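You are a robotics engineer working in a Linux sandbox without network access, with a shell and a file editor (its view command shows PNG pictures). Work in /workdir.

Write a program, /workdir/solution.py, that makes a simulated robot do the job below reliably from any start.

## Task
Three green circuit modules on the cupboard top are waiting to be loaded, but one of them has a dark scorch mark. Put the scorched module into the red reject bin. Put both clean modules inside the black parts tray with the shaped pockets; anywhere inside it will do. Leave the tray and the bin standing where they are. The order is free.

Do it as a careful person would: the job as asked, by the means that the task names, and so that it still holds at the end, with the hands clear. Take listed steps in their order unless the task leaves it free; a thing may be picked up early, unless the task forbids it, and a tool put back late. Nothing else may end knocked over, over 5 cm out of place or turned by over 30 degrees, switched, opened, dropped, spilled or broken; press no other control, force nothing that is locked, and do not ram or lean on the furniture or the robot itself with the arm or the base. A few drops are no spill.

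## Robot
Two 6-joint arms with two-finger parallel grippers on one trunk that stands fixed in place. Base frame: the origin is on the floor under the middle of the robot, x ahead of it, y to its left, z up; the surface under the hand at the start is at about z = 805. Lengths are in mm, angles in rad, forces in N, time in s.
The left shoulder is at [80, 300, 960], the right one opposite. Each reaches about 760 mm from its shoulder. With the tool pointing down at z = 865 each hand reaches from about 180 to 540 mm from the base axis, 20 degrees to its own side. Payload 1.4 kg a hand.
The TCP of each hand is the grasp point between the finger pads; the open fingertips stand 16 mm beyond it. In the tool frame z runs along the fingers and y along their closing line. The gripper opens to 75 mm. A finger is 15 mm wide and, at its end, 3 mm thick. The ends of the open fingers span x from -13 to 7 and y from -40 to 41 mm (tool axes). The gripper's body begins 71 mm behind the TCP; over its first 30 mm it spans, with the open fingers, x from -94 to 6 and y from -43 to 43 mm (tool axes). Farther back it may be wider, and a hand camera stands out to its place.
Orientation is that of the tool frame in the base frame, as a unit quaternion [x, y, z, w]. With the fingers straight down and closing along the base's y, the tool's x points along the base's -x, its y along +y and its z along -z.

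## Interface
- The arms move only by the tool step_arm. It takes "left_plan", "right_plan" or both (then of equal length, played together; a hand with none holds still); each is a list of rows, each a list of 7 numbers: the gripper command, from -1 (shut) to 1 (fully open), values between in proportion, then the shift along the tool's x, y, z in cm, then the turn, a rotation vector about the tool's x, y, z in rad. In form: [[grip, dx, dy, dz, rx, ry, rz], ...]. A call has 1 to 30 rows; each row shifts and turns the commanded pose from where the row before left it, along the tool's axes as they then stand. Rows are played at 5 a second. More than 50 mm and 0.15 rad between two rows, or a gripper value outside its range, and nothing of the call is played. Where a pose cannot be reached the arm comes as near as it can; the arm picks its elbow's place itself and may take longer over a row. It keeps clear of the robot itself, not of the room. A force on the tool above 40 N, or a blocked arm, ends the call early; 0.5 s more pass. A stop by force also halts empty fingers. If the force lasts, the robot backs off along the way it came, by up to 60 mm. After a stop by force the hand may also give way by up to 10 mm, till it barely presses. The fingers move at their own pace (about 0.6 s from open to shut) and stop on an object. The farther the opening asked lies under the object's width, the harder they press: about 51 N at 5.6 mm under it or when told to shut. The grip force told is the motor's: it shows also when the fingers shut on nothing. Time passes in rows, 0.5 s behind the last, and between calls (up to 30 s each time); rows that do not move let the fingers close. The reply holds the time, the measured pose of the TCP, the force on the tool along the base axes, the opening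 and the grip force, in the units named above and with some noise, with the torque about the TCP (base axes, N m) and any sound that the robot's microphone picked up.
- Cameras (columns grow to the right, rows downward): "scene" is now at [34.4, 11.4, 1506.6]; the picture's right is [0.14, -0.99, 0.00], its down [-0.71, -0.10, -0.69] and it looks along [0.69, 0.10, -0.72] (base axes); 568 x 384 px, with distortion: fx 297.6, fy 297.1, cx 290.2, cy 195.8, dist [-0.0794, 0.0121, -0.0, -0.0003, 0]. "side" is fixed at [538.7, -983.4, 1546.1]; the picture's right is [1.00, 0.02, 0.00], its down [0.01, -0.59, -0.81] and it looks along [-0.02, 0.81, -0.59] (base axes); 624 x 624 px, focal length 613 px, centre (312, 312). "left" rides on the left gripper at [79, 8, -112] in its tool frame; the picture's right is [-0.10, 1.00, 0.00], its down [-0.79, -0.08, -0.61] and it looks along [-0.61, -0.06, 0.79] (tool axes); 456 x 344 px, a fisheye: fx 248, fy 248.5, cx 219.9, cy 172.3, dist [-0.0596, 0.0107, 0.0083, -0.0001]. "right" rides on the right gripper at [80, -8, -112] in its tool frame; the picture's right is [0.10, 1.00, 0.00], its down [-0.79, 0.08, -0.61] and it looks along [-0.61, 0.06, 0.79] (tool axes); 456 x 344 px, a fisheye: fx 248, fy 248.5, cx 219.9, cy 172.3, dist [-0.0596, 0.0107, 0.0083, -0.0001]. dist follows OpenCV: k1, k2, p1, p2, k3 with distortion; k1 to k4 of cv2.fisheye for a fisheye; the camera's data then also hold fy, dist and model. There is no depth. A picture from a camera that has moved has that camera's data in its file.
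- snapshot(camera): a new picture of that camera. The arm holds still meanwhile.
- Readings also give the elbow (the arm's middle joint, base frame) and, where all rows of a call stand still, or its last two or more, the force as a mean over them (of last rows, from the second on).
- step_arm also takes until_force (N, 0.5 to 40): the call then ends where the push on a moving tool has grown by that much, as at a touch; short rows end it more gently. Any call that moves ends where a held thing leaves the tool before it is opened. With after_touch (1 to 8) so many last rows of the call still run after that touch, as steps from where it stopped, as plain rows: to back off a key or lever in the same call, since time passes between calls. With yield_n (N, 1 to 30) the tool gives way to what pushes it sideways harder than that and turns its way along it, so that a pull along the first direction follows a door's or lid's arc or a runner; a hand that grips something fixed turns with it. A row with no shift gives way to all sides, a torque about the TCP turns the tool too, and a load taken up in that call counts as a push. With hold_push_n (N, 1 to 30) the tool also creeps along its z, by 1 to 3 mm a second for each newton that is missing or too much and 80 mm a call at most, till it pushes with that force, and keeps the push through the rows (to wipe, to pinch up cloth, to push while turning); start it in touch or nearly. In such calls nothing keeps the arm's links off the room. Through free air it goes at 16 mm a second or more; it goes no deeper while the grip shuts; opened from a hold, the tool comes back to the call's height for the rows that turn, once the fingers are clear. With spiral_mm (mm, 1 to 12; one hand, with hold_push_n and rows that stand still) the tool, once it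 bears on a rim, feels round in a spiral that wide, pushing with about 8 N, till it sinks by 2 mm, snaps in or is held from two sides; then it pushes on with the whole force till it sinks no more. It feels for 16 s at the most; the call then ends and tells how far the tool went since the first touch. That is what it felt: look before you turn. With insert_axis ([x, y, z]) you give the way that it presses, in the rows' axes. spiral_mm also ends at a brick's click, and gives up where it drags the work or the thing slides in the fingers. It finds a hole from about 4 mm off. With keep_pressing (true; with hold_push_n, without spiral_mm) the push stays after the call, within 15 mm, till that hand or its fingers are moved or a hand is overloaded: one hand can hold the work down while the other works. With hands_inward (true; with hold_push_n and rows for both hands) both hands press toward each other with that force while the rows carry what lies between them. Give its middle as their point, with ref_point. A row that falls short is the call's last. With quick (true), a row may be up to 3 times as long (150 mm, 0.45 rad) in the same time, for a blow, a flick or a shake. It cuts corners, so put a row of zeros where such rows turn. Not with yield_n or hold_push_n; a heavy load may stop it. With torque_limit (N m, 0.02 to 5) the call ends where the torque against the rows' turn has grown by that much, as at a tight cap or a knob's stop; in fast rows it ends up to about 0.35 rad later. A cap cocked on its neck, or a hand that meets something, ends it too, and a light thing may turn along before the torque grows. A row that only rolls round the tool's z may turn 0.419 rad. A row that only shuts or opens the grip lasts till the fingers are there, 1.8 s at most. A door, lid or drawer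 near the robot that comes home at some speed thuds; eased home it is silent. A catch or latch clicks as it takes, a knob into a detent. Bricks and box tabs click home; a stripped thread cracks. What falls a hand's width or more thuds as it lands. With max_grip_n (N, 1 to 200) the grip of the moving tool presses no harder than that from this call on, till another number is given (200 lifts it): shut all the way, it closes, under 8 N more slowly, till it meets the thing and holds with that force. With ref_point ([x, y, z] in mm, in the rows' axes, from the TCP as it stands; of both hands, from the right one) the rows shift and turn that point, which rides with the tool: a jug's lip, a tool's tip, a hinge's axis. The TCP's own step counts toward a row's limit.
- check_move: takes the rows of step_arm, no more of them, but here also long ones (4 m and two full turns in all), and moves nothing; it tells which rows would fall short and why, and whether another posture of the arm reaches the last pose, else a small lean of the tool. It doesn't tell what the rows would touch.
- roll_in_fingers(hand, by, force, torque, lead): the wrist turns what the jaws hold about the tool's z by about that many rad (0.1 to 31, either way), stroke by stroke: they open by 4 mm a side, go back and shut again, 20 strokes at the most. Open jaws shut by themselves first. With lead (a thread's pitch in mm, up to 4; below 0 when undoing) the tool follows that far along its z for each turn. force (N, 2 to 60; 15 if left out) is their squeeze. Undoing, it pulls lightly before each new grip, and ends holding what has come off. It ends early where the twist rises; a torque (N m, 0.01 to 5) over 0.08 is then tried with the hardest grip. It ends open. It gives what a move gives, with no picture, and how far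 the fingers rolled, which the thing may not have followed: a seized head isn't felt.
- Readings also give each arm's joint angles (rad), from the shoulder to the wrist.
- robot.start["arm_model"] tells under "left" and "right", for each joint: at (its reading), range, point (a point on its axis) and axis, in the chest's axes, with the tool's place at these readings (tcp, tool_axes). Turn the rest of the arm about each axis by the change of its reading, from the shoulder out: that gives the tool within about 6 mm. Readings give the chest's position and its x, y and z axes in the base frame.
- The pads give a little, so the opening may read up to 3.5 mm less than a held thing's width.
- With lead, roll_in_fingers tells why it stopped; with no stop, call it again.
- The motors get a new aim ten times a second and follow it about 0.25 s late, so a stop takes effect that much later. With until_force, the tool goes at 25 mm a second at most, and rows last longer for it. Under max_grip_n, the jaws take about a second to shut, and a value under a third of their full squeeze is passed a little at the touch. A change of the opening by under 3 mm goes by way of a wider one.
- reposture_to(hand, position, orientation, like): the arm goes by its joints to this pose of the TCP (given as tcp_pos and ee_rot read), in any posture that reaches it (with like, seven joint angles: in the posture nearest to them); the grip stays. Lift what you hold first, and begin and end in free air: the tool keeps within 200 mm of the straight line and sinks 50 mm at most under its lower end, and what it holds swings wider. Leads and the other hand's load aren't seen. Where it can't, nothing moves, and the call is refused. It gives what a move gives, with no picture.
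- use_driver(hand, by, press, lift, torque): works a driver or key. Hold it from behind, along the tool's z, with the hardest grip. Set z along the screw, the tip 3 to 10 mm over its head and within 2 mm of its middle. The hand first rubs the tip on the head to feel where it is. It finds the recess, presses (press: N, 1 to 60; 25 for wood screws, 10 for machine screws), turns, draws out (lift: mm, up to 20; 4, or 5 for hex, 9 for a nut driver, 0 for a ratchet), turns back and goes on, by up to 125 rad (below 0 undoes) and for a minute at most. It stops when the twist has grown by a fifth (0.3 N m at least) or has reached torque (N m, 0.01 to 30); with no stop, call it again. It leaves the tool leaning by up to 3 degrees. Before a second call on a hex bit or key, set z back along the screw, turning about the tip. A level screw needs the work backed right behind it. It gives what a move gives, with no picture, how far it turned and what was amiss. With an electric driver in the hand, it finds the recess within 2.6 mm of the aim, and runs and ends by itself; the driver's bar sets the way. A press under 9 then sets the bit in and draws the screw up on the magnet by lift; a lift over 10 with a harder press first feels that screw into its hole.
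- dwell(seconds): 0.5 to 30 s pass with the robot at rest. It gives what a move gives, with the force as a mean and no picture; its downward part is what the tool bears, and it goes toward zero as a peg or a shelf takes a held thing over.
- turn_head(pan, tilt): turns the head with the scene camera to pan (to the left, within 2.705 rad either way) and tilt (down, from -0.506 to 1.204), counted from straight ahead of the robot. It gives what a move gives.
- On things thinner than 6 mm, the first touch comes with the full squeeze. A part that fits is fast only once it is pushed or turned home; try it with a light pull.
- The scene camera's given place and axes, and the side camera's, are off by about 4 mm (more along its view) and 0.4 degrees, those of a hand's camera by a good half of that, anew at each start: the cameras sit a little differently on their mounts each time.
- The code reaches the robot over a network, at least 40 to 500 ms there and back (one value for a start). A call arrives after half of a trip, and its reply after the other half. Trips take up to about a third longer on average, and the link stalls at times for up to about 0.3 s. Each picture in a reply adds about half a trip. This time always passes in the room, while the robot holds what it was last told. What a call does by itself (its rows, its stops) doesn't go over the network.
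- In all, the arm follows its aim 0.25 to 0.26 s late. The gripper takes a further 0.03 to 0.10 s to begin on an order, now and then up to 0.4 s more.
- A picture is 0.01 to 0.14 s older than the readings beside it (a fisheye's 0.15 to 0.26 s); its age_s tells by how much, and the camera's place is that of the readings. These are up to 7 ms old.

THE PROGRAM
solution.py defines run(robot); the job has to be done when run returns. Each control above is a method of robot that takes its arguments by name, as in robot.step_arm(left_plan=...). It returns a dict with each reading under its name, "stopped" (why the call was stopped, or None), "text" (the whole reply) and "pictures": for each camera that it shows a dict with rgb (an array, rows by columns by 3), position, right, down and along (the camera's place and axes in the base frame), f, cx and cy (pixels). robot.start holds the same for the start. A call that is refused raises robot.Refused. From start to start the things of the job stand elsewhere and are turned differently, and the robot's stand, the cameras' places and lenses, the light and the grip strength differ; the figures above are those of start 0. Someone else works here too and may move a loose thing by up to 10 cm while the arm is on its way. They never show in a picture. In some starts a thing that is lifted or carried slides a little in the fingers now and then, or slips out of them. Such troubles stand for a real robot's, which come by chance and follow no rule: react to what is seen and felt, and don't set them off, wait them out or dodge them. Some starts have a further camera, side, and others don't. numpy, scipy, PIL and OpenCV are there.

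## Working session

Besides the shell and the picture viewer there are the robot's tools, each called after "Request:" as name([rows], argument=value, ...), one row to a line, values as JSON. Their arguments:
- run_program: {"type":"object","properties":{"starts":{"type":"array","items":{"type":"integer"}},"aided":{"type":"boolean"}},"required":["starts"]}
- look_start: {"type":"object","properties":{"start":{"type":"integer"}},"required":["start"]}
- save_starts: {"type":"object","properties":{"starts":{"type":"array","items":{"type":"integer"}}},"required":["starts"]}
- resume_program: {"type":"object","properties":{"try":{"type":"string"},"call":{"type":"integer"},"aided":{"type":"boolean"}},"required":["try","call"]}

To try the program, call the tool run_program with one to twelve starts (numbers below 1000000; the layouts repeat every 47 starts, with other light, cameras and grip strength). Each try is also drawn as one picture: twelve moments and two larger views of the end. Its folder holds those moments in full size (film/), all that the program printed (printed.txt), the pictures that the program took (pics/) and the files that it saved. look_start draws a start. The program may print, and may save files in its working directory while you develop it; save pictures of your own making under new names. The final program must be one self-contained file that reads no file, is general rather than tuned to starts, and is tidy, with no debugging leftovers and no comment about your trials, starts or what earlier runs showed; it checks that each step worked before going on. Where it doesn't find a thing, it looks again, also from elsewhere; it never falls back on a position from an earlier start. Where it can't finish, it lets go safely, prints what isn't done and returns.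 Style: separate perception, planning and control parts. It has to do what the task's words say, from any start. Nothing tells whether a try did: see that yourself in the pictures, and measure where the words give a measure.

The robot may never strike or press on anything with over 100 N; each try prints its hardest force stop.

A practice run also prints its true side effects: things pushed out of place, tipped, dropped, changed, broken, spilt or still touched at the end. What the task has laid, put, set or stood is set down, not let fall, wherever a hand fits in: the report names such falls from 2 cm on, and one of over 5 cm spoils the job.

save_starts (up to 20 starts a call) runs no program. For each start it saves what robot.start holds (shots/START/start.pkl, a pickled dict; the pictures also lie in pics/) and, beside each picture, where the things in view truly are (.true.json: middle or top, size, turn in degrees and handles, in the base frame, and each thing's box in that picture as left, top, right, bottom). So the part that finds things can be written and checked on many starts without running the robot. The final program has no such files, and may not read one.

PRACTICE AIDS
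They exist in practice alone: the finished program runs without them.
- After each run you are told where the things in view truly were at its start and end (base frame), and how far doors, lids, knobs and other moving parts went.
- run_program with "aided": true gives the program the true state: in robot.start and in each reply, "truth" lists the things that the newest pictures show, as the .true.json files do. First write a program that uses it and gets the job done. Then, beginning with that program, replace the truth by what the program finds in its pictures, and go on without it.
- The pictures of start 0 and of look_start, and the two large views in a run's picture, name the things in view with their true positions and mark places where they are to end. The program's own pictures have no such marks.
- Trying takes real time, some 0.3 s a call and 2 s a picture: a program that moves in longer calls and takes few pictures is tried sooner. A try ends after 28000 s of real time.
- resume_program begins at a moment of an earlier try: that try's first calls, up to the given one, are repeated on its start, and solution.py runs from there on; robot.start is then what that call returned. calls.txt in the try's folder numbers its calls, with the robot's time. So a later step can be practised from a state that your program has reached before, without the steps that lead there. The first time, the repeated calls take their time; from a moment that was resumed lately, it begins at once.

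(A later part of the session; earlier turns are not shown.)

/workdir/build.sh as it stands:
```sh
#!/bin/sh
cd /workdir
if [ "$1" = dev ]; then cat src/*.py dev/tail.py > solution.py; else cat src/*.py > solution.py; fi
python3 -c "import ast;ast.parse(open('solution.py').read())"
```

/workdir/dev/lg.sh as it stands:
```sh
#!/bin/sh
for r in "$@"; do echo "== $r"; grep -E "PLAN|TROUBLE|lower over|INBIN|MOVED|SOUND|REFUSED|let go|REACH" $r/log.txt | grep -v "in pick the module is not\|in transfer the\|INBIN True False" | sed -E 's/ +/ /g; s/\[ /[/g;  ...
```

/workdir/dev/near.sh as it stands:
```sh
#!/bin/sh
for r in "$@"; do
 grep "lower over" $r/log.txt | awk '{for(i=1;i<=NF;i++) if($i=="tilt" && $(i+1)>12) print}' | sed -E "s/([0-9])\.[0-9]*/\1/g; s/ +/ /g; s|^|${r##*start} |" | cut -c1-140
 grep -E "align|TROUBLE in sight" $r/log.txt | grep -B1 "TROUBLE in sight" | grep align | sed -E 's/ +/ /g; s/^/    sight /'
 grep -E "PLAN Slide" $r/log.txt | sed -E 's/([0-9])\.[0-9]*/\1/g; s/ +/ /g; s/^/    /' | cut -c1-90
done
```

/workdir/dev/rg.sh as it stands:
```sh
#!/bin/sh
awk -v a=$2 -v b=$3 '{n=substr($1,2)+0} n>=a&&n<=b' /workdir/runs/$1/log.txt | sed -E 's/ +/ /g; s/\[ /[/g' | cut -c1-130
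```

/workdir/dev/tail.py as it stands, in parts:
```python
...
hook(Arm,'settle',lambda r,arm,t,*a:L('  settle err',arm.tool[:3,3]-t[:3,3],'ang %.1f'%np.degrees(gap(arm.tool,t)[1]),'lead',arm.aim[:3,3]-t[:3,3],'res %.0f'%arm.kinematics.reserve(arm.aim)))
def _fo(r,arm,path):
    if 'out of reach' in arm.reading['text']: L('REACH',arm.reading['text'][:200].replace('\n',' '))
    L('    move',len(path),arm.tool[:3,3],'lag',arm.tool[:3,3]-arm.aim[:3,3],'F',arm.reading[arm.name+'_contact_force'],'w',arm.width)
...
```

Request:
run_program(starts=[74,121,102,96,99,113,79,80,94,95,100,101], aided=true)

```text
start 74: the program crashed; ended at 40 s after 22 calls; force stops 0; side effects: none; picture: runs/048_start74/film.png
truly, at the start (base frame, mm): scorched control module middle [385.0, -267.0, 820.0], turned -101.0 degrees; red reject bin middle [747.0, -351.0, 867.0], turned -26.0 degrees; control module middle [482.0, -126.0, 820.0], turned -92.0 degrees; high parts tray middle [562.0, 244.0, 847.0], turned -88.0 degrees; control module middle [623.0, -91.0, 820.0], turned 171.0 degrees
truly, at the end (base frame, mm): scorched control module middle [385.0, -267.0, 820.0], turned -101.0 degrees; red reject bin middle [747.0, -351.0, 867.0], turned -26.0 degrees; control module middle [482.0, -126.0, 820.0], turned -92.0 degrees; high parts tray middle [562.0, 244.0, 847.0], turned -88.0 degrees; control module middle [623.0, -91.0, 820.0], turned 171.0 degrees
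Traceback (most recent call last):
  File "solution.py", line 1740, in run
    _R[0]=_Count(robot);_run(_R[0])
                        ~~~~^^^^^^^
  File "solution.py", line 1660, in run
    job.work()
    ~~~~~~~~^^
  File "solution.py", line 1645, in work
    self.attempt(step)
    ~~~~~~~~~~~~^^^^^^
  File "solution.py", line 1616, in attempt
    self.transfer(arm, step)
    ~~~~~~~~~~~~~^^^^^^^^^^^
  File "solution.py", line 1688, in g
    try: r=f(*a,**k)
           ~^^^^^^^^
  File "solution.py", line 1599, in transfer
    pick(arm, step.module, step.grasp, self.scene)
    ~~~~^^^^^^^^^^^^^^^^^^^^^^^^^^^^^^^^^^^^^^^^^^
  File "solution.py", line 1688, in g
    try: r=f(*a,**k)
           ~^^^^^^^^
  File "solution.py", line 1443, in pick
    arm.set_opening(grasp.width + 6)
    ~~~~~~~~~~~~~~~^^^^^^^^^^^^^^^^^
  File "solution.py", line 1334, in set_opening
    self.follow([self.aim] * 2, max_grip_n=squeeze)
    ~~~~~~~~~~~^^^^^^^^^^^^^^^^^^^^^^^^^^^^^^^^^^^^
  File "solution.py", line 1690, in g
    after(r,*a,**k);return r
    ~~~~~^^^^^^^^^^
TypeError: _fo() got an unexpected keyword argument 'max_grip_n'

start 121: the program crashed; ended at 41 s after 24 calls; force stops 0; side effects: mod is still touched; picture: runs/048_start121/film.png
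truly, at the start (base frame, mm): scorched control module middle [385.0, -267.0, 820.0], turned -101.0 degrees; red reject bin middle [747.0, -351.0, 867.0], turned -26.0 degrees; control module middle [482.0, -126.0, 820.0], turned -92.0 degrees; high parts tray middle [562.0, 244.0, 847.0], turned -88.0 degrees; control module middle [623.0, -91.0, 820.0], turned 171.0 degrees
truly, at the end (base frame, mm): scorched control module middle [384.0, -273.0, 820.0], turned -102.0 degrees; red reject bin middle [747.0, -351.0, 867.0], turned -26.0 degrees; control module middle [482.0, -126.0, 820.0], turned -92.0 degrees; high parts tray middle [562.0, 244.0, 847.0], turned -88.0 degrees; control module middle [623.0, -91.0, 820.0], turned 171.0 degrees
Traceback (most recent call last):
  File "solution.py", line 1740, in run
    _R[0]=_Count(robot);_run(_R[0])
                        ~~~~^^^^^^^
  File "solution.py", line 1660, in run
    job.work()
    ~~~~~~~~^^
  File "solution.py", line 1645, in work
    self.attempt(step)
    ~~~~~~~~~~~~^^^^^^
  File "solution.py", line 1616, in attempt
    self.transfer(arm, step)
    ~~~~~~~~~~~~~^^^^^^^^^^^
  File "solution.py", line 1688, in g
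    try: r=f(*a,**k)
           ~^^^^^^^^
  File "solution.py", line 1599, in transfer
    pick(arm, step.module, step.grasp, self.scene)
    ~~~~^^^^^^^^^^^^^^^^^^^^^^^^^^^^^^^^^^^^^^^^^^
  File "solution.py", line 1688, in g
    try: r=f(*a,**k)
           ~^^^^^^^^
  File "solution.py", line 1443, in pick
    arm.set_opening(grasp.width + 6)
    ~~~~~~~~~~~~~~~^^^^^^^^^^^^^^^^^
  File "solution.py", line 1334, in set_opening
    self.follow([self.aim] * 2, max_grip_n=squeeze)
    ~~~~~~~~~~~^^^^^^^^^^^^^^^^^^^^^^^^^^^^^^^^^^^^
  File "solution.py", line 1690, in g
    after(r,*a,**k);return r
    ~~~~~^^^^^^^^^^
TypeError: _fo() got an unexpected keyword argument 'max_grip_n'

start 102: the program crashed; ended at 29 s after 18 calls; force stops 0; side effects: none; picture: runs/048_start102/film.png
truly, at the start (base frame, mm): scorched control module middle [457.0, -308.0, 820.0], turned 66.0 degrees; red reject bin middle [761.0, -318.0, 867.0], turned -3.0 degrees; control module middle [408.0, -10.0, 820.0], turned 172.0 degrees; high parts tray middle [567.0, 316.0, 847.0], turned 82.0 degrees; control module middle [718.0, -27.0, 820.0], turned 87.0 degrees
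truly, at the end (base frame, mm): scorched control module middle [457.0, -308.0, 820.0], turned 66.0 degrees; red reject bin middle [761.0, -318.0, 867.0], turned -3.0 degrees; control module middle [408.0, -10.0, 820.0], turned 172.0 degrees; high parts tray middle [567.0, 316.0, 847.0], turned 82.0 degrees; control module middle [718.0, -27.0, 820.0], turned 87.0 degrees
Traceback (most recent call last):
  File "solution.py", line 1740, in run
    _R[0]=_Count(robot);_run(_R[0])
                        ~~~~^^^^^^^
  File "solution.py", line 1660, in run
    job.work()
    ~~~~~~~~^^
  File "solution.py", line 1645, in work
    self.attempt(step)
    ~~~~~~~~~~~~^^^^^^
  File "solution.py", line 1616, in attempt
    self.transfer(arm, step)
    ~~~~~~~~~~~~~^^^^^^^^^^^
  File "solution.py", line 1688, in g
    try: r=f(*a,**k)
           ~^^^^^^^^
  File "solution.py", line 1599, in transfer
    pick(arm, step.module, step.grasp, self.scene)
    ~~~~^^^^^^^^^^^^^^^^^^^^^^^^^^^^^^^^^^^^^^^^^^
  File "solution.py", line 1688, in g
    try: r=f(*a,**k)
           ~^^^^^^^^
  File "solution.py", line 1443, in pick
    arm.set_opening(grasp.width + 6)
    ~~~~~~~~~~~~~~~^^^^^^^^^^^^^^^^^
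  File "solution.py", line 1334, in set_opening
    self.follow([self.aim] * 2, max_grip_n=squeeze)
    ~~~~~~~~~~~^^^^^^^^^^^^^^^^^^^^^^^^^^^^^^^^^^^^
  File "solution.py", line 1690, in g
    after(r,*a,**k);return r
    ~~~~~^^^^^^^^^^
TypeError: _fo() got an unexpected keyword argument 'max_grip_n'

start 96: the program crashed; ended at 36 s after 19 calls; force stops 0; side effects: none; picture: runs/048_start96/film.png
truly, at the start (base frame, mm): scorched control module middle [404.0, -129.0, 820.0], turned -54.0 degrees; red reject bin middle [738.0, -220.0, 867.0], turned 177.0 degrees; control module middle [347.0, 31.0, 820.0], turned 6.0 degrees; high parts tray middle [566.0, 347.0, 847.0], turned -98.0 degrees; control module middle [526.0, 23.0, 820.0], turned -68.0 degrees
truly, at the end (base frame, mm): scorched control module middle [404.0, -129.0, 820.0], turned -54.0 degrees; red reject bin middle [738.0, -220.0, 867.0], turned 177.0 degrees; control module middle [347.0, 31.0, 820.0], turned 6.0 degrees; high parts tray middle [566.0, 347.0, 847.0], turned -98.0 degrees; control module middle [526.0, 23.0, 820.0], turned -68.0 degrees
Traceback (most recent call last):
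  File "solution.py", line 1740, in run
    _R[0]=_Count(robot);_run(_R[0])
                        ~~~~^^^^^^^
  File "solution.py", line 1660, in run
    job.work()
    ~~~~~~~~^^
  File "solution.py", line 1645, in work
    self.attempt(step)
    ~~~~~~~~~~~~^^^^^^
  File "solution.py", line 1616, in attempt
    self.transfer(arm, step)
    ~~~~~~~~~~~~~^^^^^^^^^^^
  File "solution.py", line 1688, in g
    try: r=f(*a,**k)
           ~^^^^^^^^
  File "solution.py", line 1599, in transfer
    pick(arm, step.module, step.grasp, self.scene)
    ~~~~^^^^^^^^^^^^^^^^^^^^^^^^^^^^^^^^^^^^^^^^^^
  File "solution.py", line 1688, in g
    try: r=f(*a,**k)
           ~^^^^^^^^
  File "solution.py", line 1443, in pick
    arm.set_opening(grasp.width + 6)
    ~~~~~~~~~~~~~~~^^^^^^^^^^^^^^^^^
  File "solution.py", line 1334, in set_opening
    self.follow([self.aim] * 2, max_grip_n=squeeze)
    ~~~~~~~~~~~^^^^^^^^^^^^^^^^^^^^^^^^^^^^^^^^^^^^
  File "solution.py", line 1690, in g
    after(r,*a,**k);return r
    ~~~~~^^^^^^^^^^
TypeError: _fo() got an unexpected keyword argument 'max_grip_n'

start 99: the program crashed; ended at 36 s after 20 calls; force stops 0; side effects: none; picture: runs/048_start99/film.png
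truly, at the start (base frame, mm): scorched control module middle [429.0, -434.0, 820.0], turned -8.0 degrees; red reject bin middle [778.0, -421.0, 867.0], turned 135.0 degrees; control module middle [465.0, -221.0, 820.0], turned 101.0 degrees; high parts tray middle [601.0, 161.0, 847.0], turned -21.0 degrees; control module middle [710.0, -168.0, 820.0], turned 98.0 degrees
truly, at the end (base frame, mm): scorched control module middle [429.0, -434.0, 820.0], turned -8.0 degrees; red reject bin middle [778.0, -421.0, 867.0], turned 135.0 degrees; control module middle [465.0, -221.0, 820.0], turned 101.0 degrees; high parts tray middle [601.0, 161.0, 847.0], turned -21.0 degrees; control module middle [710.0, -168.0, 820.0], turned 98.0 degrees; right stock cupboard door middle [368.0, -348.0, 400.0], turned to 0.0 degrees (shut 0.0, open 88.0)
truly, parts that move: right stock cupboard door turns from 0 (shut) to 88 (open) degrees: 0 at the start, 0 to 0 on the way, 0 at the end
Traceback (most recent call last):
  File "solution.py", line 1740, in run
    _R[0]=_Count(robot);_run(_R[0])
                        ~~~~^^^^^^^
  File "solution.py", line 1660, in run
    job.work()
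    ~~~~~~~~^^
  File "solution.py", line 1645, in work
    self.attempt(step)
    ~~~~~~~~~~~~^^^^^^
  File "solution.py", line 1616, in attempt
    self.transfer(arm, step)
    ~~~~~~~~~~~~~^^^^^^^^^^^
  File "solution.py", line 1688, in g
    try: r=f(*a,**k)
           ~^^^^^^^^
  File "solution.py", line 1599, in transfer
    pick(arm, step.module, step.grasp, self.scene)
    ~~~~^^^^^^^^^^^^^^^^^^^^^^^^^^^^^^^^^^^^^^^^^^
  File "solution.py", line 1688, in g
    try: r=f(*a,**k)
           ~^^^^^^^^
  File "solution.py", line 1443, in pick
    arm.set_opening(grasp.width + 6)
    ~~~~~~~~~~~~~~~^^^^^^^^^^^^^^^^^
  File "solution.py", line 1334, in set_opening
    self.follow([self.aim] * 2, max_grip_n=squeeze)
    ~~~~~~~~~~~^^^^^^^^^^^^^^^^^^^^^^^^^^^^^^^^^^^^
  File "solution.py", line 1690, in g
    after(r,*a,**k);return r
    ~~~~~^^^^^^^^^^
TypeError: _fo() got an unexpected keyword argument 'max_grip_n'

start 113: the program crashed; ended at 36 s after 19 calls; force stops 0; side effects: none; picture: runs/048_start113/film.png
truly, at the start (base frame, mm): scorched control module middle [369.0, -381.0, 820.0], turned -89.0 degrees; red reject bin middle [806.0, -372.0, 867.0], turned -170.0 degrees; control module middle [437.0, -149.0, 820.0], turned 121.0 degrees; high parts tray middle [583.0, 282.0, 847.0], turned -134.0 degrees; control module middle [637.0, -158.0, 820.0], turned -76.0 degrees
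truly, at the end (base frame, mm): scorched control module middle [369.0, -381.0, 820.0], turned -89.0 degrees; red reject bin middle [806.0, -372.0, 867.0], turned -170.0 degrees; control module middle [437.0, -149.0, 820.0], turned 121.0 degrees; high parts tray middle [583.0, 282.0, 847.0], turned -134.0 degrees; control module middle [637.0, -158.0, 820.0], turned -76.0 degrees
Traceback (most recent call last):
  File "solution.py", line 1740, in run
    _R[0]=_Count(robot);_run(_R[0])
                        ~~~~^^^^^^^
  File "solution.py", line 1660, in run
    job.work()
    ~~~~~~~~^^
  File "solution.py", line 1645, in work
    self.attempt(step)
    ~~~~~~~~~~~~^^^^^^
  File "solution.py", line 1616, in attempt
    self.transfer(arm, step)
    ~~~~~~~~~~~~~^^^^^^^^^^^
  File "solution.py", line 1688, in g
    try: r=f(*a,**k)
           ~^^^^^^^^
  File "solution.py", line 1599, in transfer
    pick(arm, step.module, step.grasp, self.scene)
    ~~~~^^^^^^^^^^^^^^^^^^^^^^^^^^^^^^^^^^^^^^^^^^
  File "solution.py", line 1688, in g
    try: r=f(*a,**k)
           ~^^^^^^^^
  File "solution.py", line 1443, in pick
    arm.set_opening(grasp.width + 6)
    ~~~~~~~~~~~~~~~^^^^^^^^^^^^^^^^^
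  File "solution.py", line 1334, in set_opening
    self.follow([self.aim] * 2, max_grip_n=squeeze)
    ~~~~~~~~~~~^^^^^^^^^^^^^^^^^^^^^^^^^^^^^^^^^^^^
  File "solution.py", line 1690, in g
    after(r,*a,**k);return r
    ~~~~~^^^^^^^^^^
TypeError: _fo() got an unexpected keyword argument 'max_grip_n'

start 79: the program crashed; ended at 38 s after 19 calls; force stops 0; side effects: none; picture: runs/048_start79/film.png
truly, at the start (base frame, mm): scorched control module middle [391.0, -97.0, 820.0], turned 120.0 degrees; red reject bin middle [702.0, -40.0, 867.0], turned 92.0 degrees; control module middle [397.0, 156.0, 820.0], turned -2.0 degrees; high parts tray middle [538.0, 469.0, 847.0], turned -9.0 degrees; control module middle [655.0, 149.0, 820.0], turned 174.0 degrees
truly, at the end (base frame, mm): scorched control module middle [391.0, -97.0, 820.0], turned 120.0 degrees; red reject bin middle [702.0, -40.0, 867.0], turned 92.0 degrees; control module middle [397.0, 156.0, 820.0], turned -2.0 degrees; high parts tray middle [538.0, 469.0, 847.0], turned -9.0 degrees; control module middle [655.0, 149.0, 820.0], turned 174.0 degrees
Traceback (most recent call last):
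  File "solution.py", line 1740, in run
    _R[0]=_Count(robot);_run(_R[0])
                        ~~~~^^^^^^^
  File "solution.py", line 1660, in run
    job.work()
    ~~~~~~~~^^
  File "solution.py", line 1645, in work
    self.attempt(step)
    ~~~~~~~~~~~~^^^^^^
  File "solution.py", line 1616, in attempt
    self.transfer(arm, step)
    ~~~~~~~~~~~~~^^^^^^^^^^^
  File "solution.py", line 1688, in g
    try: r=f(*a,**k)
           ~^^^^^^^^
  File "solution.py", line 1599, in transfer
    pick(arm, step.module, step.grasp, self.scene)
    ~~~~^^^^^^^^^^^^^^^^^^^^^^^^^^^^^^^^^^^^^^^^^^
  File "solution.py", line 1688, in g
    try: r=f(*a,**k)
           ~^^^^^^^^
  File "solution.py", line 1443, in pick
    arm.set_opening(grasp.width + 6)
    ~~~~~~~~~~~~~~~^^^^^^^^^^^^^^^^^
  File "solution.py", line 1334, in set_opening
    self.follow([self.aim] * 2, max_grip_n=squeeze)
    ~~~~~~~~~~~^^^^^^^^^^^^^^^^^^^^^^^^^^^^^^^^^^^^
  File "solution.py", line 1690, in g
    after(r,*a,**k);return r
    ~~~~~^^^^^^^^^^
TypeError: _fo() got an unexpected keyword argument 'max_grip_n'

start 80: the program crashed; ended at 30 s after 19 calls; force stops 0; side effects: none; picture: runs/048_start80/film.png
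truly, at the start (base frame, mm): scorched control module middle [467.0, -296.0, 820.0], turned 74.0 degrees; red reject bin middle [683.0, -329.0, 867.0], turned -40.0 degrees; control module middle [369.0, -92.0, 820.0], turned -72.0 degrees; high parts tray middle [571.0, 319.0, 847.0], turned 158.0 degrees; control module middle [745.0, -96.0, 820.0], turned -64.0 degrees
truly, at the end (base frame, mm): scorched control module middle [467.0, -296.0, 820.0], turned 74.0 degrees; red reject bin middle [683.0, -329.0, 867.0], turned -40.0 degrees; control module middle [369.0, -92.0, 820.0], turned -72.0 degrees; high parts tray middle [571.0, 319.0, 847.0], turned 158.0 degrees; control module middle [745.0, -96.0, 820.0], turned -64.0 degrees
Traceback (most recent call last):
  File "solution.py", line 1740, in run
    _R[0]=_Count(robot);_run(_R[0])
                        ~~~~^^^^^^^
  File "solution.py", line 1660, in run
    job.work()
    ~~~~~~~~^^
  File "solution.py", line 1645, in work
    self.attempt(step)
    ~~~~~~~~~~~~^^^^^^
  File "solution.py", line 1616, in attempt
    self.transfer(arm, step)
    ~~~~~~~~~~~~~^^^^^^^^^^^
  File "solution.py", line 1688, in g
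    try: r=f(*a,**k)
           ~^^^^^^^^
  File "solution.py", line 1599, in transfer
    pick(arm, step.module, step.grasp, self.scene)
    ~~~~^^^^^^^^^^^^^^^^^^^^^^^^^^^^^^^^^^^^^^^^^^
  File "solution.py", line 1688, in g
    try: r=f(*a,**k)
           ~^^^^^^^^
  File "solution.py", line 1443, in pick
    arm.set_opening(grasp.width + 6)
    ~~~~~~~~~~~~~~~^^^^^^^^^^^^^^^^^
  File "solution.py", line 1334, in set_opening
    self.follow([self.aim] * 2, max_grip_n=squeeze)
    ~~~~~~~~~~~^^^^^^^^^^^^^^^^^^^^^^^^^^^^^^^^^^^^
  File "solution.py", line 1690, in g
    after(r,*a,**k);return r
    ~~~~~^^^^^^^^^^
TypeError: _fo() got an unexpected keyword argument 'max_grip_n'

start 94: the program crashed; ended at 43 s after 19 calls; force stops 0; side effects: none; picture: runs/048_start94/film.png
truly, at the start (base frame, mm): scorched control module middle [416.0, -345.0, 820.0], turned -84.0 degrees; red reject bin middle [698.0, -438.0, 867.0], turned -21.0 degrees; control module middle [496.0, -138.0, 820.0], turned 25.0 degrees; high parts tray middle [620.0, 211.0, 847.0], turned -173.0 degrees; control module middle [696.0, -121.0, 820.0], turned 50.0 degrees
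truly, at the end (base frame, mm): scorched control module middle [416.0, -345.0, 820.0], turned -84.0 degrees; red reject bin middle [698.0, -438.0, 867.0], turned -21.0 degrees; control module middle [496.0, -138.0, 820.0], turned 25.0 degrees; high parts tray middle [620.0, 211.0, 847.0], turned -173.0 degrees; control module middle [696.0, -121.0, 820.0], turned 50.0 degrees
Traceback (most recent call last):
  File "solution.py", line 1740, in run
    _R[0]=_Count(robot);_run(_R[0])
                        ~~~~^^^^^^^
  File "solution.py", line 1660, in run
    job.work()
    ~~~~~~~~^^
  File "solution.py", line 1645, in work
    self.attempt(step)
    ~~~~~~~~~~~~^^^^^^
  File "solution.py", line 1616, in attempt
    self.transfer(arm, step)
    ~~~~~~~~~~~~~^^^^^^^^^^^
  File "solution.py", line 1688, in g
    try: r=f(*a,**k)
           ~^^^^^^^^
  File "solution.py", line 1599, in transfer
    pick(arm, step.module, step.grasp, self.scene)
    ~~~~^^^^^^^^^^^^^^^^^^^^^^^^^^^^^^^^^^^^^^^^^^
  File "solution.py", line 1688, in g
    try: r=f(*a,**k)
           ~^^^^^^^^
  File "solution.py", line 1443, in pick
    arm.set_opening(grasp.width + 6)
    ~~~~~~~~~~~~~~~^^^^^^^^^^^^^^^^^
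  File "solution.py", line 1334, in set_opening
    self.follow([self.aim] * 2, max_grip_n=squeeze)
    ~~~~~~~~~~~^^^^^^^^^^^^^^^^^^^^^^^^^^^^^^^^^^^^
  File "solution.py", line 1690, in g
    after(r,*a,**k);return r
    ~~~~~^^^^^^^^^^
TypeError: _fo() got an unexpected keyword argument 'max_grip_n'

start 95: the program crashed; ended at 32 s after 19 calls; force stops 0; side effects: none; picture: runs/048_start95/film.png
truly, at the start (base frame, mm): scorched control module middle [419.0, -331.0, 820.0], turned 139.0 degrees; red reject bin middle [676.0, -305.0, 867.0], turned -96.0 degrees; control module middle [439.0, -167.0, 820.0], turned 5.0 degrees; high parts tray middle [569.0, 224.0, 847.0], turned -132.0 degrees; control module middle [610.0, -160.0, 820.0], turned -90.0 degrees
truly, at the end (base frame, mm): scorched control module middle [419.0, -331.0, 820.0], turned 139.0 degrees; red reject bin middle [676.0, -305.0, 867.0], turned -96.0 degrees; control module middle [439.0, -167.0, 820.0], turned 5.0 degrees; high parts tray middle [569.0, 224.0, 847.0], turned -132.0 degrees; control module middle [610.0, -160.0, 820.0], turned -90.0 degrees; right stock cupboard door middle [368.0, -398.0, 400.0], turned to 0.0 degrees (shut 0.0, open 88.0)
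truly, parts that move: right stock cupboard door turns from 0 (shut) to 88 (open) degrees: 0 at the start, 0 to 0 on the way, 0 at the end
Traceback (most recent call last):
  File "solution.py", line 1740, in run
    _R[0]=_Count(robot);_run(_R[0])
                        ~~~~^^^^^^^
  File "solution.py", line 1660, in run
    job.work()
    ~~~~~~~~^^
  File "solution.py", line 1645, in work
    self.attempt(step)
    ~~~~~~~~~~~~^^^^^^
  File "solution.py", line 1616, in attempt
    self.transfer(arm, step)
    ~~~~~~~~~~~~~^^^^^^^^^^^
  File "solution.py", line 1688, in g
    try: r=f(*a,**k)
           ~^^^^^^^^
  File "solution.py", line 1599, in transfer
    pick(arm, step.module, step.grasp, self.scene)
    ~~~~^^^^^^^^^^^^^^^^^^^^^^^^^^^^^^^^^^^^^^^^^^
  File "solution.py", line 1688, in g
    try: r=f(*a,**k)
           ~^^^^^^^^
  File "solution.py", line 1443, in pick
    arm.set_opening(grasp.width + 6)
    ~~~~~~~~~~~~~~~^^^^^^^^^^^^^^^^^
  File "solution.py", line 1334, in set_opening
    self.follow([self.aim] * 2, max_grip_n=squeeze)
    ~~~~~~~~~~~^^^^^^^^^^^^^^^^^^^^^^^^^^^^^^^^^^^^
  File "solution.py", line 1690, in g
    after(r,*a,**k);return r
    ~~~~~^^^^^^^^^^
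TypeError: _fo() got an unexpected keyword argument 'max_grip_n'

start 100: the program crashed; ended at 32 s after 21 calls; force stops 0; side effects: none; picture: runs/048_start100/film.png
truly, at the start (base frame, mm): scorched control module middle [377.0, -40.0, 820.0], turned 109.0 degrees; red reject bin middle [716.0, -147.0, 867.0], turned 72.0 degrees; control module middle [371.0, 113.0, 820.0], turned 12.0 degrees; high parts tray middle [577.0, 448.0, 847.0], turned 90.0 degrees; control module middle [639.0, 87.0, 820.0], turned 177.0 degrees
truly, at the end (base frame, mm): scorched control module middle [377.0, -40.0, 820.0], turned 109.0 degrees; red reject bin middle [716.0, -147.0, 867.0], turned 72.0 degrees; control module middle [371.0, 113.0, 820.0], turned 10.0 degrees; high parts tray middle [577.0, 448.0, 847.0], turned 90.0 degrees; control module middle [639.0, 87.0, 820.0], turned 177.0 degrees; middle stock cupboard door middle [318.0, 200.0, 400.0], turned to 0.0 degrees (shut 0.0, open 88.0)
truly, parts that move: middle stock cupboard door turns from 0 (shut) to 88 (open) degrees: 0 at the start, 0 to 0 on the way, 0 at the end
Traceback (most recent call last):
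  File "solution.py", line 1740, in run
    _R[0]=_Count(robot);_run(_R[0])
                        ~~~~^^^^^^^
  File "solution.py", line 1660, in run
    job.work()
    ~~~~~~~~^^
  File "solution.py", line 1645, in work
    self.attempt(step)
    ~~~~~~~~~~~~^^^^^^
  File "solution.py", line 1616, in attempt
    self.transfer(arm, step)
    ~~~~~~~~~~~~~^^^^^^^^^^^
  File "solution.py", line 1688, in g
    try: r=f(*a,**k)
           ~^^^^^^^^
  File "solution.py", line 1599, in transfer
    pick(arm, step.module, step.grasp, self.scene)
    ~~~~^^^^^^^^^^^^^^^^^^^^^^^^^^^^^^^^^^^^^^^^^^
  File "solution.py", line 1688, in g
    try: r=f(*a,**k)
           ~^^^^^^^^
  File "solution.py", line 1443, in pick
    arm.set_opening(grasp.width + 6)
    ~~~~~~~~~~~~~~~^^^^^^^^^^^^^^^^^
  File "solution.py", line 1334, in set_opening
    self.follow([self.aim] * 2, max_grip_n=squeeze)
    ~~~~~~~~~~~^^^^^^^^^^^^^^^^^^^^^^^^^^^^^^^^^^^^
  File "solution.py", line 1690, in g
    after(r,*a,**k);return r
    ~~~~~^^^^^^^^^^
TypeError: _fo() got an unexpected keyword argument 'max_grip_n'

start 101: the program crashed; ended at 30 s after 18 calls; force stops 0; side effects: none; picture: runs/048_start101/film.png
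truly, at the start (base frame, mm): scorched control module middle [461.0, -116.0, 820.0], turned 93.0 degrees; red reject bin middle [662.0, -183.0, 867.0], turned 156.0 degrees; control module middle [431.0, 59.0, 820.0], turned 77.0 degrees; high parts tray middle [681.0, 482.0, 847.0], turned -85.0 degrees; control module middle [683.0, 69.0, 820.0], turned 44.0 degrees
truly, at the end (base frame, mm): scorched control module middle [461.0, -116.0, 820.0], turned 93.0 degrees; red reject bin middle [662.0, -183.0, 867.0], turned 156.0 degrees; control module middle [431.0, 59.0, 820.0], turned 77.0 degrees; high parts tray middle [681.0, 482.0, 847.0], turned -85.0 degrees; control module middle [683.0, 69.0, 820.0], turned 44.0 degrees; middle stock cupboard door middle [368.0, 100.0, 400.0], turned to 0.0 degrees (shut 0.0, open 88.0)
truly, parts that move: middle stock cupboard door turns from 0 (shut) to 88 (open) degrees: 0 at the start, 0 to 0 on the way, 0 at the end
Traceback (most recent call last):
  File "solution.py", line 1740, in run
    _R[0]=_Count(robot);_run(_R[0])
                        ~~~~^^^^^^^
  File "solution.py", line 1660, in run
    job.work()
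    ~~~~~~~~^^
  File "solution.py", line 1645, in work
    self.attempt(step)
    ~~~~~~~~~~~~^^^^^^
  File "solution.py", line 1616, in attempt
    self.transfer(arm, step)
    ~~~~~~~~~~~~~^^^^^^^^^^^
  File "solution.py", line 1688, in g
    try: r=f(*a,**k)
           ~^^^^^^^^
  File "solution.py", line 1599, in transfer
    pick(arm, step.module, step.grasp, self.scene)
    ~~~~^^^^^^^^^^^^^^^^^^^^^^^^^^^^^^^^^^^^^^^^^^
  File "solution.py", line 1688, in g
    try: r=f(*a,**k)
           ~^^^^^^^^
  File "solution.py", line 1443, in pick
    arm.set_opening(grasp.width + 6)
    ~~~~~~~~~~~~~~~^^^^^^^^^^^^^^^^^
  File "solution.py", line 1334, in set_opening
    self.follow([self.aim] * 2, max_grip_n=squeeze)
    ~~~~~~~~~~~^^^^^^^^^^^^^^^^^^^^^^^^^^^^^^^^^^^^
  File "solution.py", line 1690, in g
    after(r,*a,**k);return r
    ~~~~~^^^^^^^^^^
TypeError: _fo() got an unexpected keyword argument 'max_grip_n'
```

```bash
cd /workdir && sed -i 's/^def _fo(r,arm,path):/def _fo(r,arm,path,**k):/' dev/tail.py && ./build.sh dev
```

```text
(no output)
```

Request:
run_program(starts=[74,121,102,96,99,113,79,80], aided=true)

```text
start 74: the program ran to its end; ended at 281 s after 207 calls; force stops 0; side effects: none; picture: runs/049_start74/film.png
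truly, at the start (base frame, mm): scorched control module middle [385.0, -267.0, 820.0], turned -101.0 degrees; red reject bin middle [747.0, -351.0, 867.0], turned -26.0 degrees; control module middle [482.0, -126.0, 820.0], turned -92.0 degrees; high parts tray middle [562.0, 244.0, 847.0], turned -88.0 degrees; control module middle [623.0, -91.0, 820.0], turned 171.0 degrees
truly, at the end (base frame, mm): scorched control module middle [727.0, -393.0, 824.0], turned -171.0 degrees; red reject bin middle [748.0, -352.0, 867.0], turned -26.0 degrees; control module middle [486.0, 262.0, 886.0], turned 141.0 degrees; high parts tray middle [562.0, 244.0, 847.0], turned -88.0 degrees; control module middle [622.0, 238.0, 886.0], turned 134.0 degrees
All three modules are sorted.

start 121: the program ran to its end; ended at 321 s after 238 calls; force stops 0; side effects: none; picture: runs/049_start121/film.png
truly, at the start (base frame, mm): scorched control module middle [385.0, -267.0, 820.0], turned -101.0 degrees; red reject bin middle [747.0, -351.0, 867.0], turned -26.0 degrees; control module middle [482.0, -126.0, 820.0], turned -92.0 degrees; high parts tray middle [562.0, 244.0, 847.0], turned -88.0 degrees; control module middle [623.0, -91.0, 820.0], turned 171.0 degrees
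truly, at the end (base frame, mm): scorched control module middle [748.0, -371.0, 824.0], turned 173.0 degrees; red reject bin middle [747.0, -351.0, 867.0], turned -26.0 degrees; control module middle [485.0, 190.0, 886.0], turned 139.0 degrees; high parts tray middle [562.0, 244.0, 847.0], turned -88.0 degrees; control module middle [576.0, 304.0, 886.0], turned -138.0 degrees
Looking again: the module is not in the fingers as it should be.
All three modules are sorted.

start 102: the program ran to its end; ended at 215 s after 142 calls; force stops 0; side effects: none; picture: runs/049_start102/film.png
truly, at the start (base frame, mm): scorched control module middle [457.0, -308.0, 820.0], turned 66.0 degrees; red reject bin middle [761.0, -318.0, 867.0], turned -3.0 degrees; control module middle [408.0, -10.0, 820.0], turned 172.0 degrees; high parts tray middle [567.0, 316.0, 847.0], turned 82.0 degrees; control module middle [718.0, -27.0, 820.0], turned 87.0 degrees
truly, at the end (base frame, mm): scorched control module middle [774.0, -326.0, 824.0], turned 169.0 degrees; red reject bin middle [762.0, -318.0, 867.0], turned -3.0 degrees; control module middle [481.0, 270.0, 886.0], turned 130.0 degrees; high parts tray middle [567.0, 316.0, 847.0], turned 82.0 degrees; control module middle [594.0, 365.0, 886.0], turned -147.0 degrees
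truly, parts that move: right stock cupboard door turns from 0 (shut) to 88 (open) degrees: 0 at the start, 0 to 0 on the way, 0 at the end
All three modules are sorted.

start 96: the program ran to its end; ended at 312 s after 172 calls; force stops 0; side effects: none; picture: runs/049_start96/film.png
truly, at the start (base frame, mm): scorched control module middle [404.0, -129.0, 820.0], turned -54.0 degrees; red reject bin middle [738.0, -220.0, 867.0], turned 177.0 degrees; control module middle [347.0, 31.0, 820.0], turned 6.0 degrees; high parts tray middle [566.0, 347.0, 847.0], turned -98.0 degrees; control module middle [526.0, 23.0, 820.0], turned -68.0 degrees
truly, at the end (base frame, mm): scorched control module middle [743.0, -247.0, 824.0], turned -159.0 degrees; red reject bin middle [738.0, -220.0, 867.0], turned 177.0 degrees; control module middle [511.0, 303.0, 886.0], turned 40.0 degrees; high parts tray middle [566.0, 347.0, 847.0], turned -98.0 degrees; control module middle [530.0, 450.0, 886.0], turned 29.0 degrees
Looking again: the module is not where it was seen.
Looking again: the module is not where it was seen.
All three modules are sorted.

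start 99: the program ran to its end; ended at 288 s after 211 calls; force stops 0; side effects: none; picture: runs/049_start99/film.png
truly, at the start (base frame, mm): scorched control module middle [429.0, -434.0, 820.0], turned -8.0 degrees; red reject bin middle [778.0, -421.0, 867.0], turned 135.0 degrees; control module middle [465.0, -221.0, 820.0], turned 101.0 degrees; high parts tray middle [601.0, 161.0, 847.0], turned -21.0 degrees; control module middle [710.0, -168.0, 820.0], turned 98.0 degrees
truly, at the end (base frame, mm): red reject bin middle [779.0, -422.0, 867.0], turned 135.0 degrees; control module middle [515.0, 96.0, 886.0], turned -144.0 degrees; high parts tray middle [601.0, 161.0, 847.0], turned -21.0 degrees; control module middle [602.0, 226.0, 886.0], turned 121.0 degrees
truly, parts that move: right stock cupboard door turns from 0 (shut) to 88 (open) degrees: 0 at the start, 0 to 0 on the way, 0 at the end
Looking again: the module is out of reach for this grasp.
Looking again: the right arm stopped: stopped in row 14 (right hand): the held thing left the tool; the commanded pose is now the measured one.
All three modules are sorted.

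start 113: the program ran to its end; ended at 278 s after 184 calls; force stops 0; side effects: none; picture: runs/049_start113/film.png
truly, at the start (base frame, mm): scorched control module middle [369.0, -381.0, 820.0], turned -89.0 degrees; red reject bin middle [806.0, -372.0, 867.0], turned -170.0 degrees; control module middle [437.0, -149.0, 820.0], turned 121.0 degrees; high parts tray middle [583.0, 282.0, 847.0], turned -134.0 degrees; control module middle [637.0, -158.0, 820.0], turned -76.0 degrees
truly, at the end (base frame, mm): scorched control module middle [800.0, -343.0, 824.0], turned -85.0 degrees; red reject bin middle [806.0, -372.0, 867.0], turned -170.0 degrees; control module middle [538.0, 307.0, 886.0], turned -178.0 degrees; high parts tray middle [583.0, 282.0, 847.0], turned -135.0 degrees; control module middle [669.0, 266.0, 886.0], turned 0.0 degrees
truly, parts that move: right stock cupboard door turns from 0 (shut) to 88 (open) degrees: 0 at the start, 0 to 0 on the way, 0 at the end
Looking again: the module is not where it was seen.
All three modules are sorted.

start 79: the program ran to its end; ended at 208 s after 131 calls; force stops 0; side effects: none; picture: runs/049_start79/film.png
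truly, at the start (base frame, mm): scorched control module middle [391.0, -97.0, 820.0], turned 120.0 degrees; red reject bin middle [702.0, -40.0, 867.0], turned 92.0 degrees; control module middle [397.0, 156.0, 820.0], turned -2.0 degrees; high parts tray middle [538.0, 469.0, 847.0], turned -9.0 degrees; control module middle [655.0, 149.0, 820.0], turned 174.0 degrees
truly, at the end (base frame, mm): scorched control module middle [700.0, -46.0, 824.0], turned -137.0 degrees; red reject bin middle [702.0, -40.0, 867.0], turned 92.0 degrees; control module middle [467.0, 418.0, 886.0], turned 37.0 degrees; high parts tray middle [538.0, 469.0, 847.0], turned -9.0 degrees; control module middle [515.0, 536.0, 886.0], turned -148.0 degrees
truly, parts that move: middle stock cupboard door turns from 0 (shut) to 88 (open) degrees: 0 at the start, 0 to 0 on the way, 0 at the end
All three modules are sorted.

start 80: the program ran to its end; ended at 213 s after 142 calls; force stops 0; side effects: scorched control module was let fall 3 cm into its place; picture: runs/049_start80/film.png
truly, at the start (base frame, mm): scorched control module middle [467.0, -296.0, 820.0], turned 74.0 degrees; red reject bin middle [683.0, -329.0, 867.0], turned -40.0 degrees; control module middle [369.0, -92.0, 820.0], turned -72.0 degrees; high parts tray middle [571.0, 319.0, 847.0], turned 158.0 degrees; control module middle [745.0, -96.0, 820.0], turned -64.0 degrees
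truly, at the end (base frame, mm): scorched control module middle [683.0, -345.0, 824.0], turned 140.0 degrees; red reject bin middle [683.0, -329.0, 867.0], turned -40.0 degrees; control module middle [492.0, 286.0, 886.0], turned 24.0 degrees; high parts tray middle [571.0, 319.0, 847.0], turned 158.0 degrees; control module middle [618.0, 371.0, 886.0], turned 25.0 degrees
All three modules are sorted.
```

```bash
cd /workdir; dev/near.sh runs/049_*; dev/lg.sh runs/049_start80 runs/049_start99; n=$(grep -m1 "lower over" runs/049_start80/log.txt | sed -E 's/^\[([0-9]+).*/\1/'); dev/rg.sh 049_start80 $((n-13)) $((n+4))
```

```text
102 [79] lower over 0 pred [ 757 -325 875] yaw -135 tilt 86 low 810 true ([759, -334, 874], -87, 83, [809, 939])
    [90] PLAN Slide right c [715 -28 805 87] $59 [-164 -44 0 ] press [ -0 73 -67] [-11 -3 
113 [51] lower over 10 pred [ 787 -328 891] yaw -70 tilt 78 low 821 true ([777, -326, 879], -88, 76, [809, 950])
    sight [11] align m0.86 s1.00 [26. 7. -3.6 -0.1 0.2 11.8]
121 [43] lower over 18 pred [ 745 -387 884] yaw -150 tilt 82 low 825 true ([723, -388, 868], -114, 79, [809, 927])
74 [42] lower over 13 pred [ 721 -399 884] yaw -149 tilt 76 low 819 true ([708, -396, 872], -134, 65, [809, 935])
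79 [41] lower over 9 pred [680 -37 881] yaw -98 tilt 80 low 817 true ([681, -50, 874], -58, 78, [809, 938])
80 [78] lower over -0 pred [ 676 -328 850] yaw 143 tilt 44 low 808 true ([675, -339, 851], 140, 43, [805, 897])
    [89] PLAN Slide right c [750 -87 805 -63] $70 [-170 0 0] press [-25 71 -65] [ -7 -20 1
96 [87] lower over 8 pred [ 734 -247 881] yaw -127 tilt 78 low 817 true ([724, -246, 874], -91, 76, [809, 938])
    sight [101] align m0.75 s1.00 [ 8.1 29.9 -20.6 1.4 1.2 -4.3]
    sight [129] align m0.50 s0.94 [ 0.6 -0. -0.8 -0.1 1.1 -1. ]
    [108] PLAN Slide right c [610 51 805 -62 ] $32 [-170 0 0] hook [ -0 68 -73] [44 32 4 ]
99 [43] lower over 11 pred [ 761 -426 884] yaw -118 tilt 79 low 821 true ([768, -433, 873], -112, 78, [809, 936])
== runs/049_start80
[8] left c [373 -82 805 -72] $5 pinch+12 None
[37] lower over -4.650570948102995 pred [499 295 881] yaw 23 tilt 1 low 866 true ([495, 285, 886], 23, 3, [867, 905])
[45] right S [470 -287 805 74] $21 pinch2-12 None
[78] lower over -0.33095419216829214 pred [676 -328 850] yaw 143 tilt 44 low 808 true ([675, -339, 851], 140, 43, [805, 897])
[85] INBIN True True
[89] Slide right c [750 -87 805 -63] $70 [-170 0 0] press [-25 71 -65] [-7 -20 16]
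[103] left c [557 -91 805 -61] $26 pinch+42 None
[134] lower over -3.652833402838155 pred [621 376 883] yaw 25 tilt 2 low 866 true ([619, 371, 886], 25, 1, [871, 902])
[142] none
== runs/049_start99
[8] right S [420 -422 805 -8] $74 endA-12 None
[43] lower over 11.6167846899001 pred [761 -426 884] yaw -118 tilt 79 low 821 true ([768, -433, 873], -112, 78, [809, 936])
[50] INBIN True True
[54] left c [456 -210 805 101 ] $24 pinch2+42 None
[58] TROUBLE in pick out of reach for this grasp
[61] let go
[66] right c [456 -210 805 101 ] $24 pinch2+42 None
[95] lower over 14.18146082216117 pred [508 102 896] yaw -143 tilt 5 low 878 true ([515, 96, 886], -144, 0, [871, 901])
[103] right c [698 -156 805 99 ] $63 endB+42 [435 -103 805 142]
[122] TROUBLE in follow the right arm stopped: stopped in row 14 (right hand): the held thing left the tool; the commanded pose is now the measured on
[127] let go
[131] right c [542 -211 805 105 ] $40 pinch2+0 [435 -103 805 142]
[161] lower over 1.5529095363812075 pred [437 -101 821 ] yaw 142 tilt 3 low 804 true ([448, -116, 822], 141, 2, [804, 840])
[169] left c [439 -106 805 142 ] $15 pinch2+34 None
[203] lower over -5.4084197073074165 pred [593 234 881] yaw 122 tilt 2 low 865 true ([602, 227, 886], 121, 1, [871, 902])
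[211] none
[25] fingers m0.83 [3.8 1.2 1.3 0.3 0.4 0. ]
[25] hold slid 4.162823582493942 w 15.5
[26] move 24 [466.9 328.1 931.3] lag [-2.4 -2.1 -5.3] F [-2.5, -0.2, -1.9] w 15.5
[30] fingers m0.83 [-0.7 0.1 0.6 0.2 0.5 0.1]
[30] hold slid 0.904451781655581 w 15.5
[31] move 4 [469.5 330.1 916.1] lag [-1.1 -0.7 2.9] F [0.4, -0.3, 1.1] w 15.5
[32] move 2 [469.4 330.2 904.9] lag [-1.1 -0.7 3.3] F [0.4, -0.9, 0.3] w 15.5
[33] move 2 [470.3 329.7 899.7] lag [-0.1 -1.2 10.1] F [2.1, 1.1, 4.4] w 15.5
[34] move 2 [470.6 329.8 896.6] lag [0.7 -1.3 19. ] F [1.4, 1.5, 8.8] w 15.6
[35] move 1 [470.6 329.9 896.9] lag [0.7 -1.2 12.3] F [-3.2, 0.0, 4.5] w 15.6
[37] lower over -4.650570948102995 pred [499.8 295.2 881.8] yaw 23 tilt 1 low 866 true ([495.0, 285.0, 886.0], 23.0, 3, [867.0, 90
[38] move 2 [470.6 329.6 896.7] lag [0.7 -1.5 12.1] F [-1.6, 0.8, 5.1] w 16.3
[39] move 2 [471.1 329.5 894.1] lag [1.2 -1.6 9.5] F [-0.9, 1.3, 1.9] w 27.9
[40] move 3 [465.9 328.5 913.4] lag [-1.8 0.4 -6.3] F [-0.8, 0.4, -2.4] w 27.9
[41] move 3 [466.4 328.5 957.6] lag [-1.3 0.4 -7.1] F [-2.8, -0.4, -4.2] w 27.9
```

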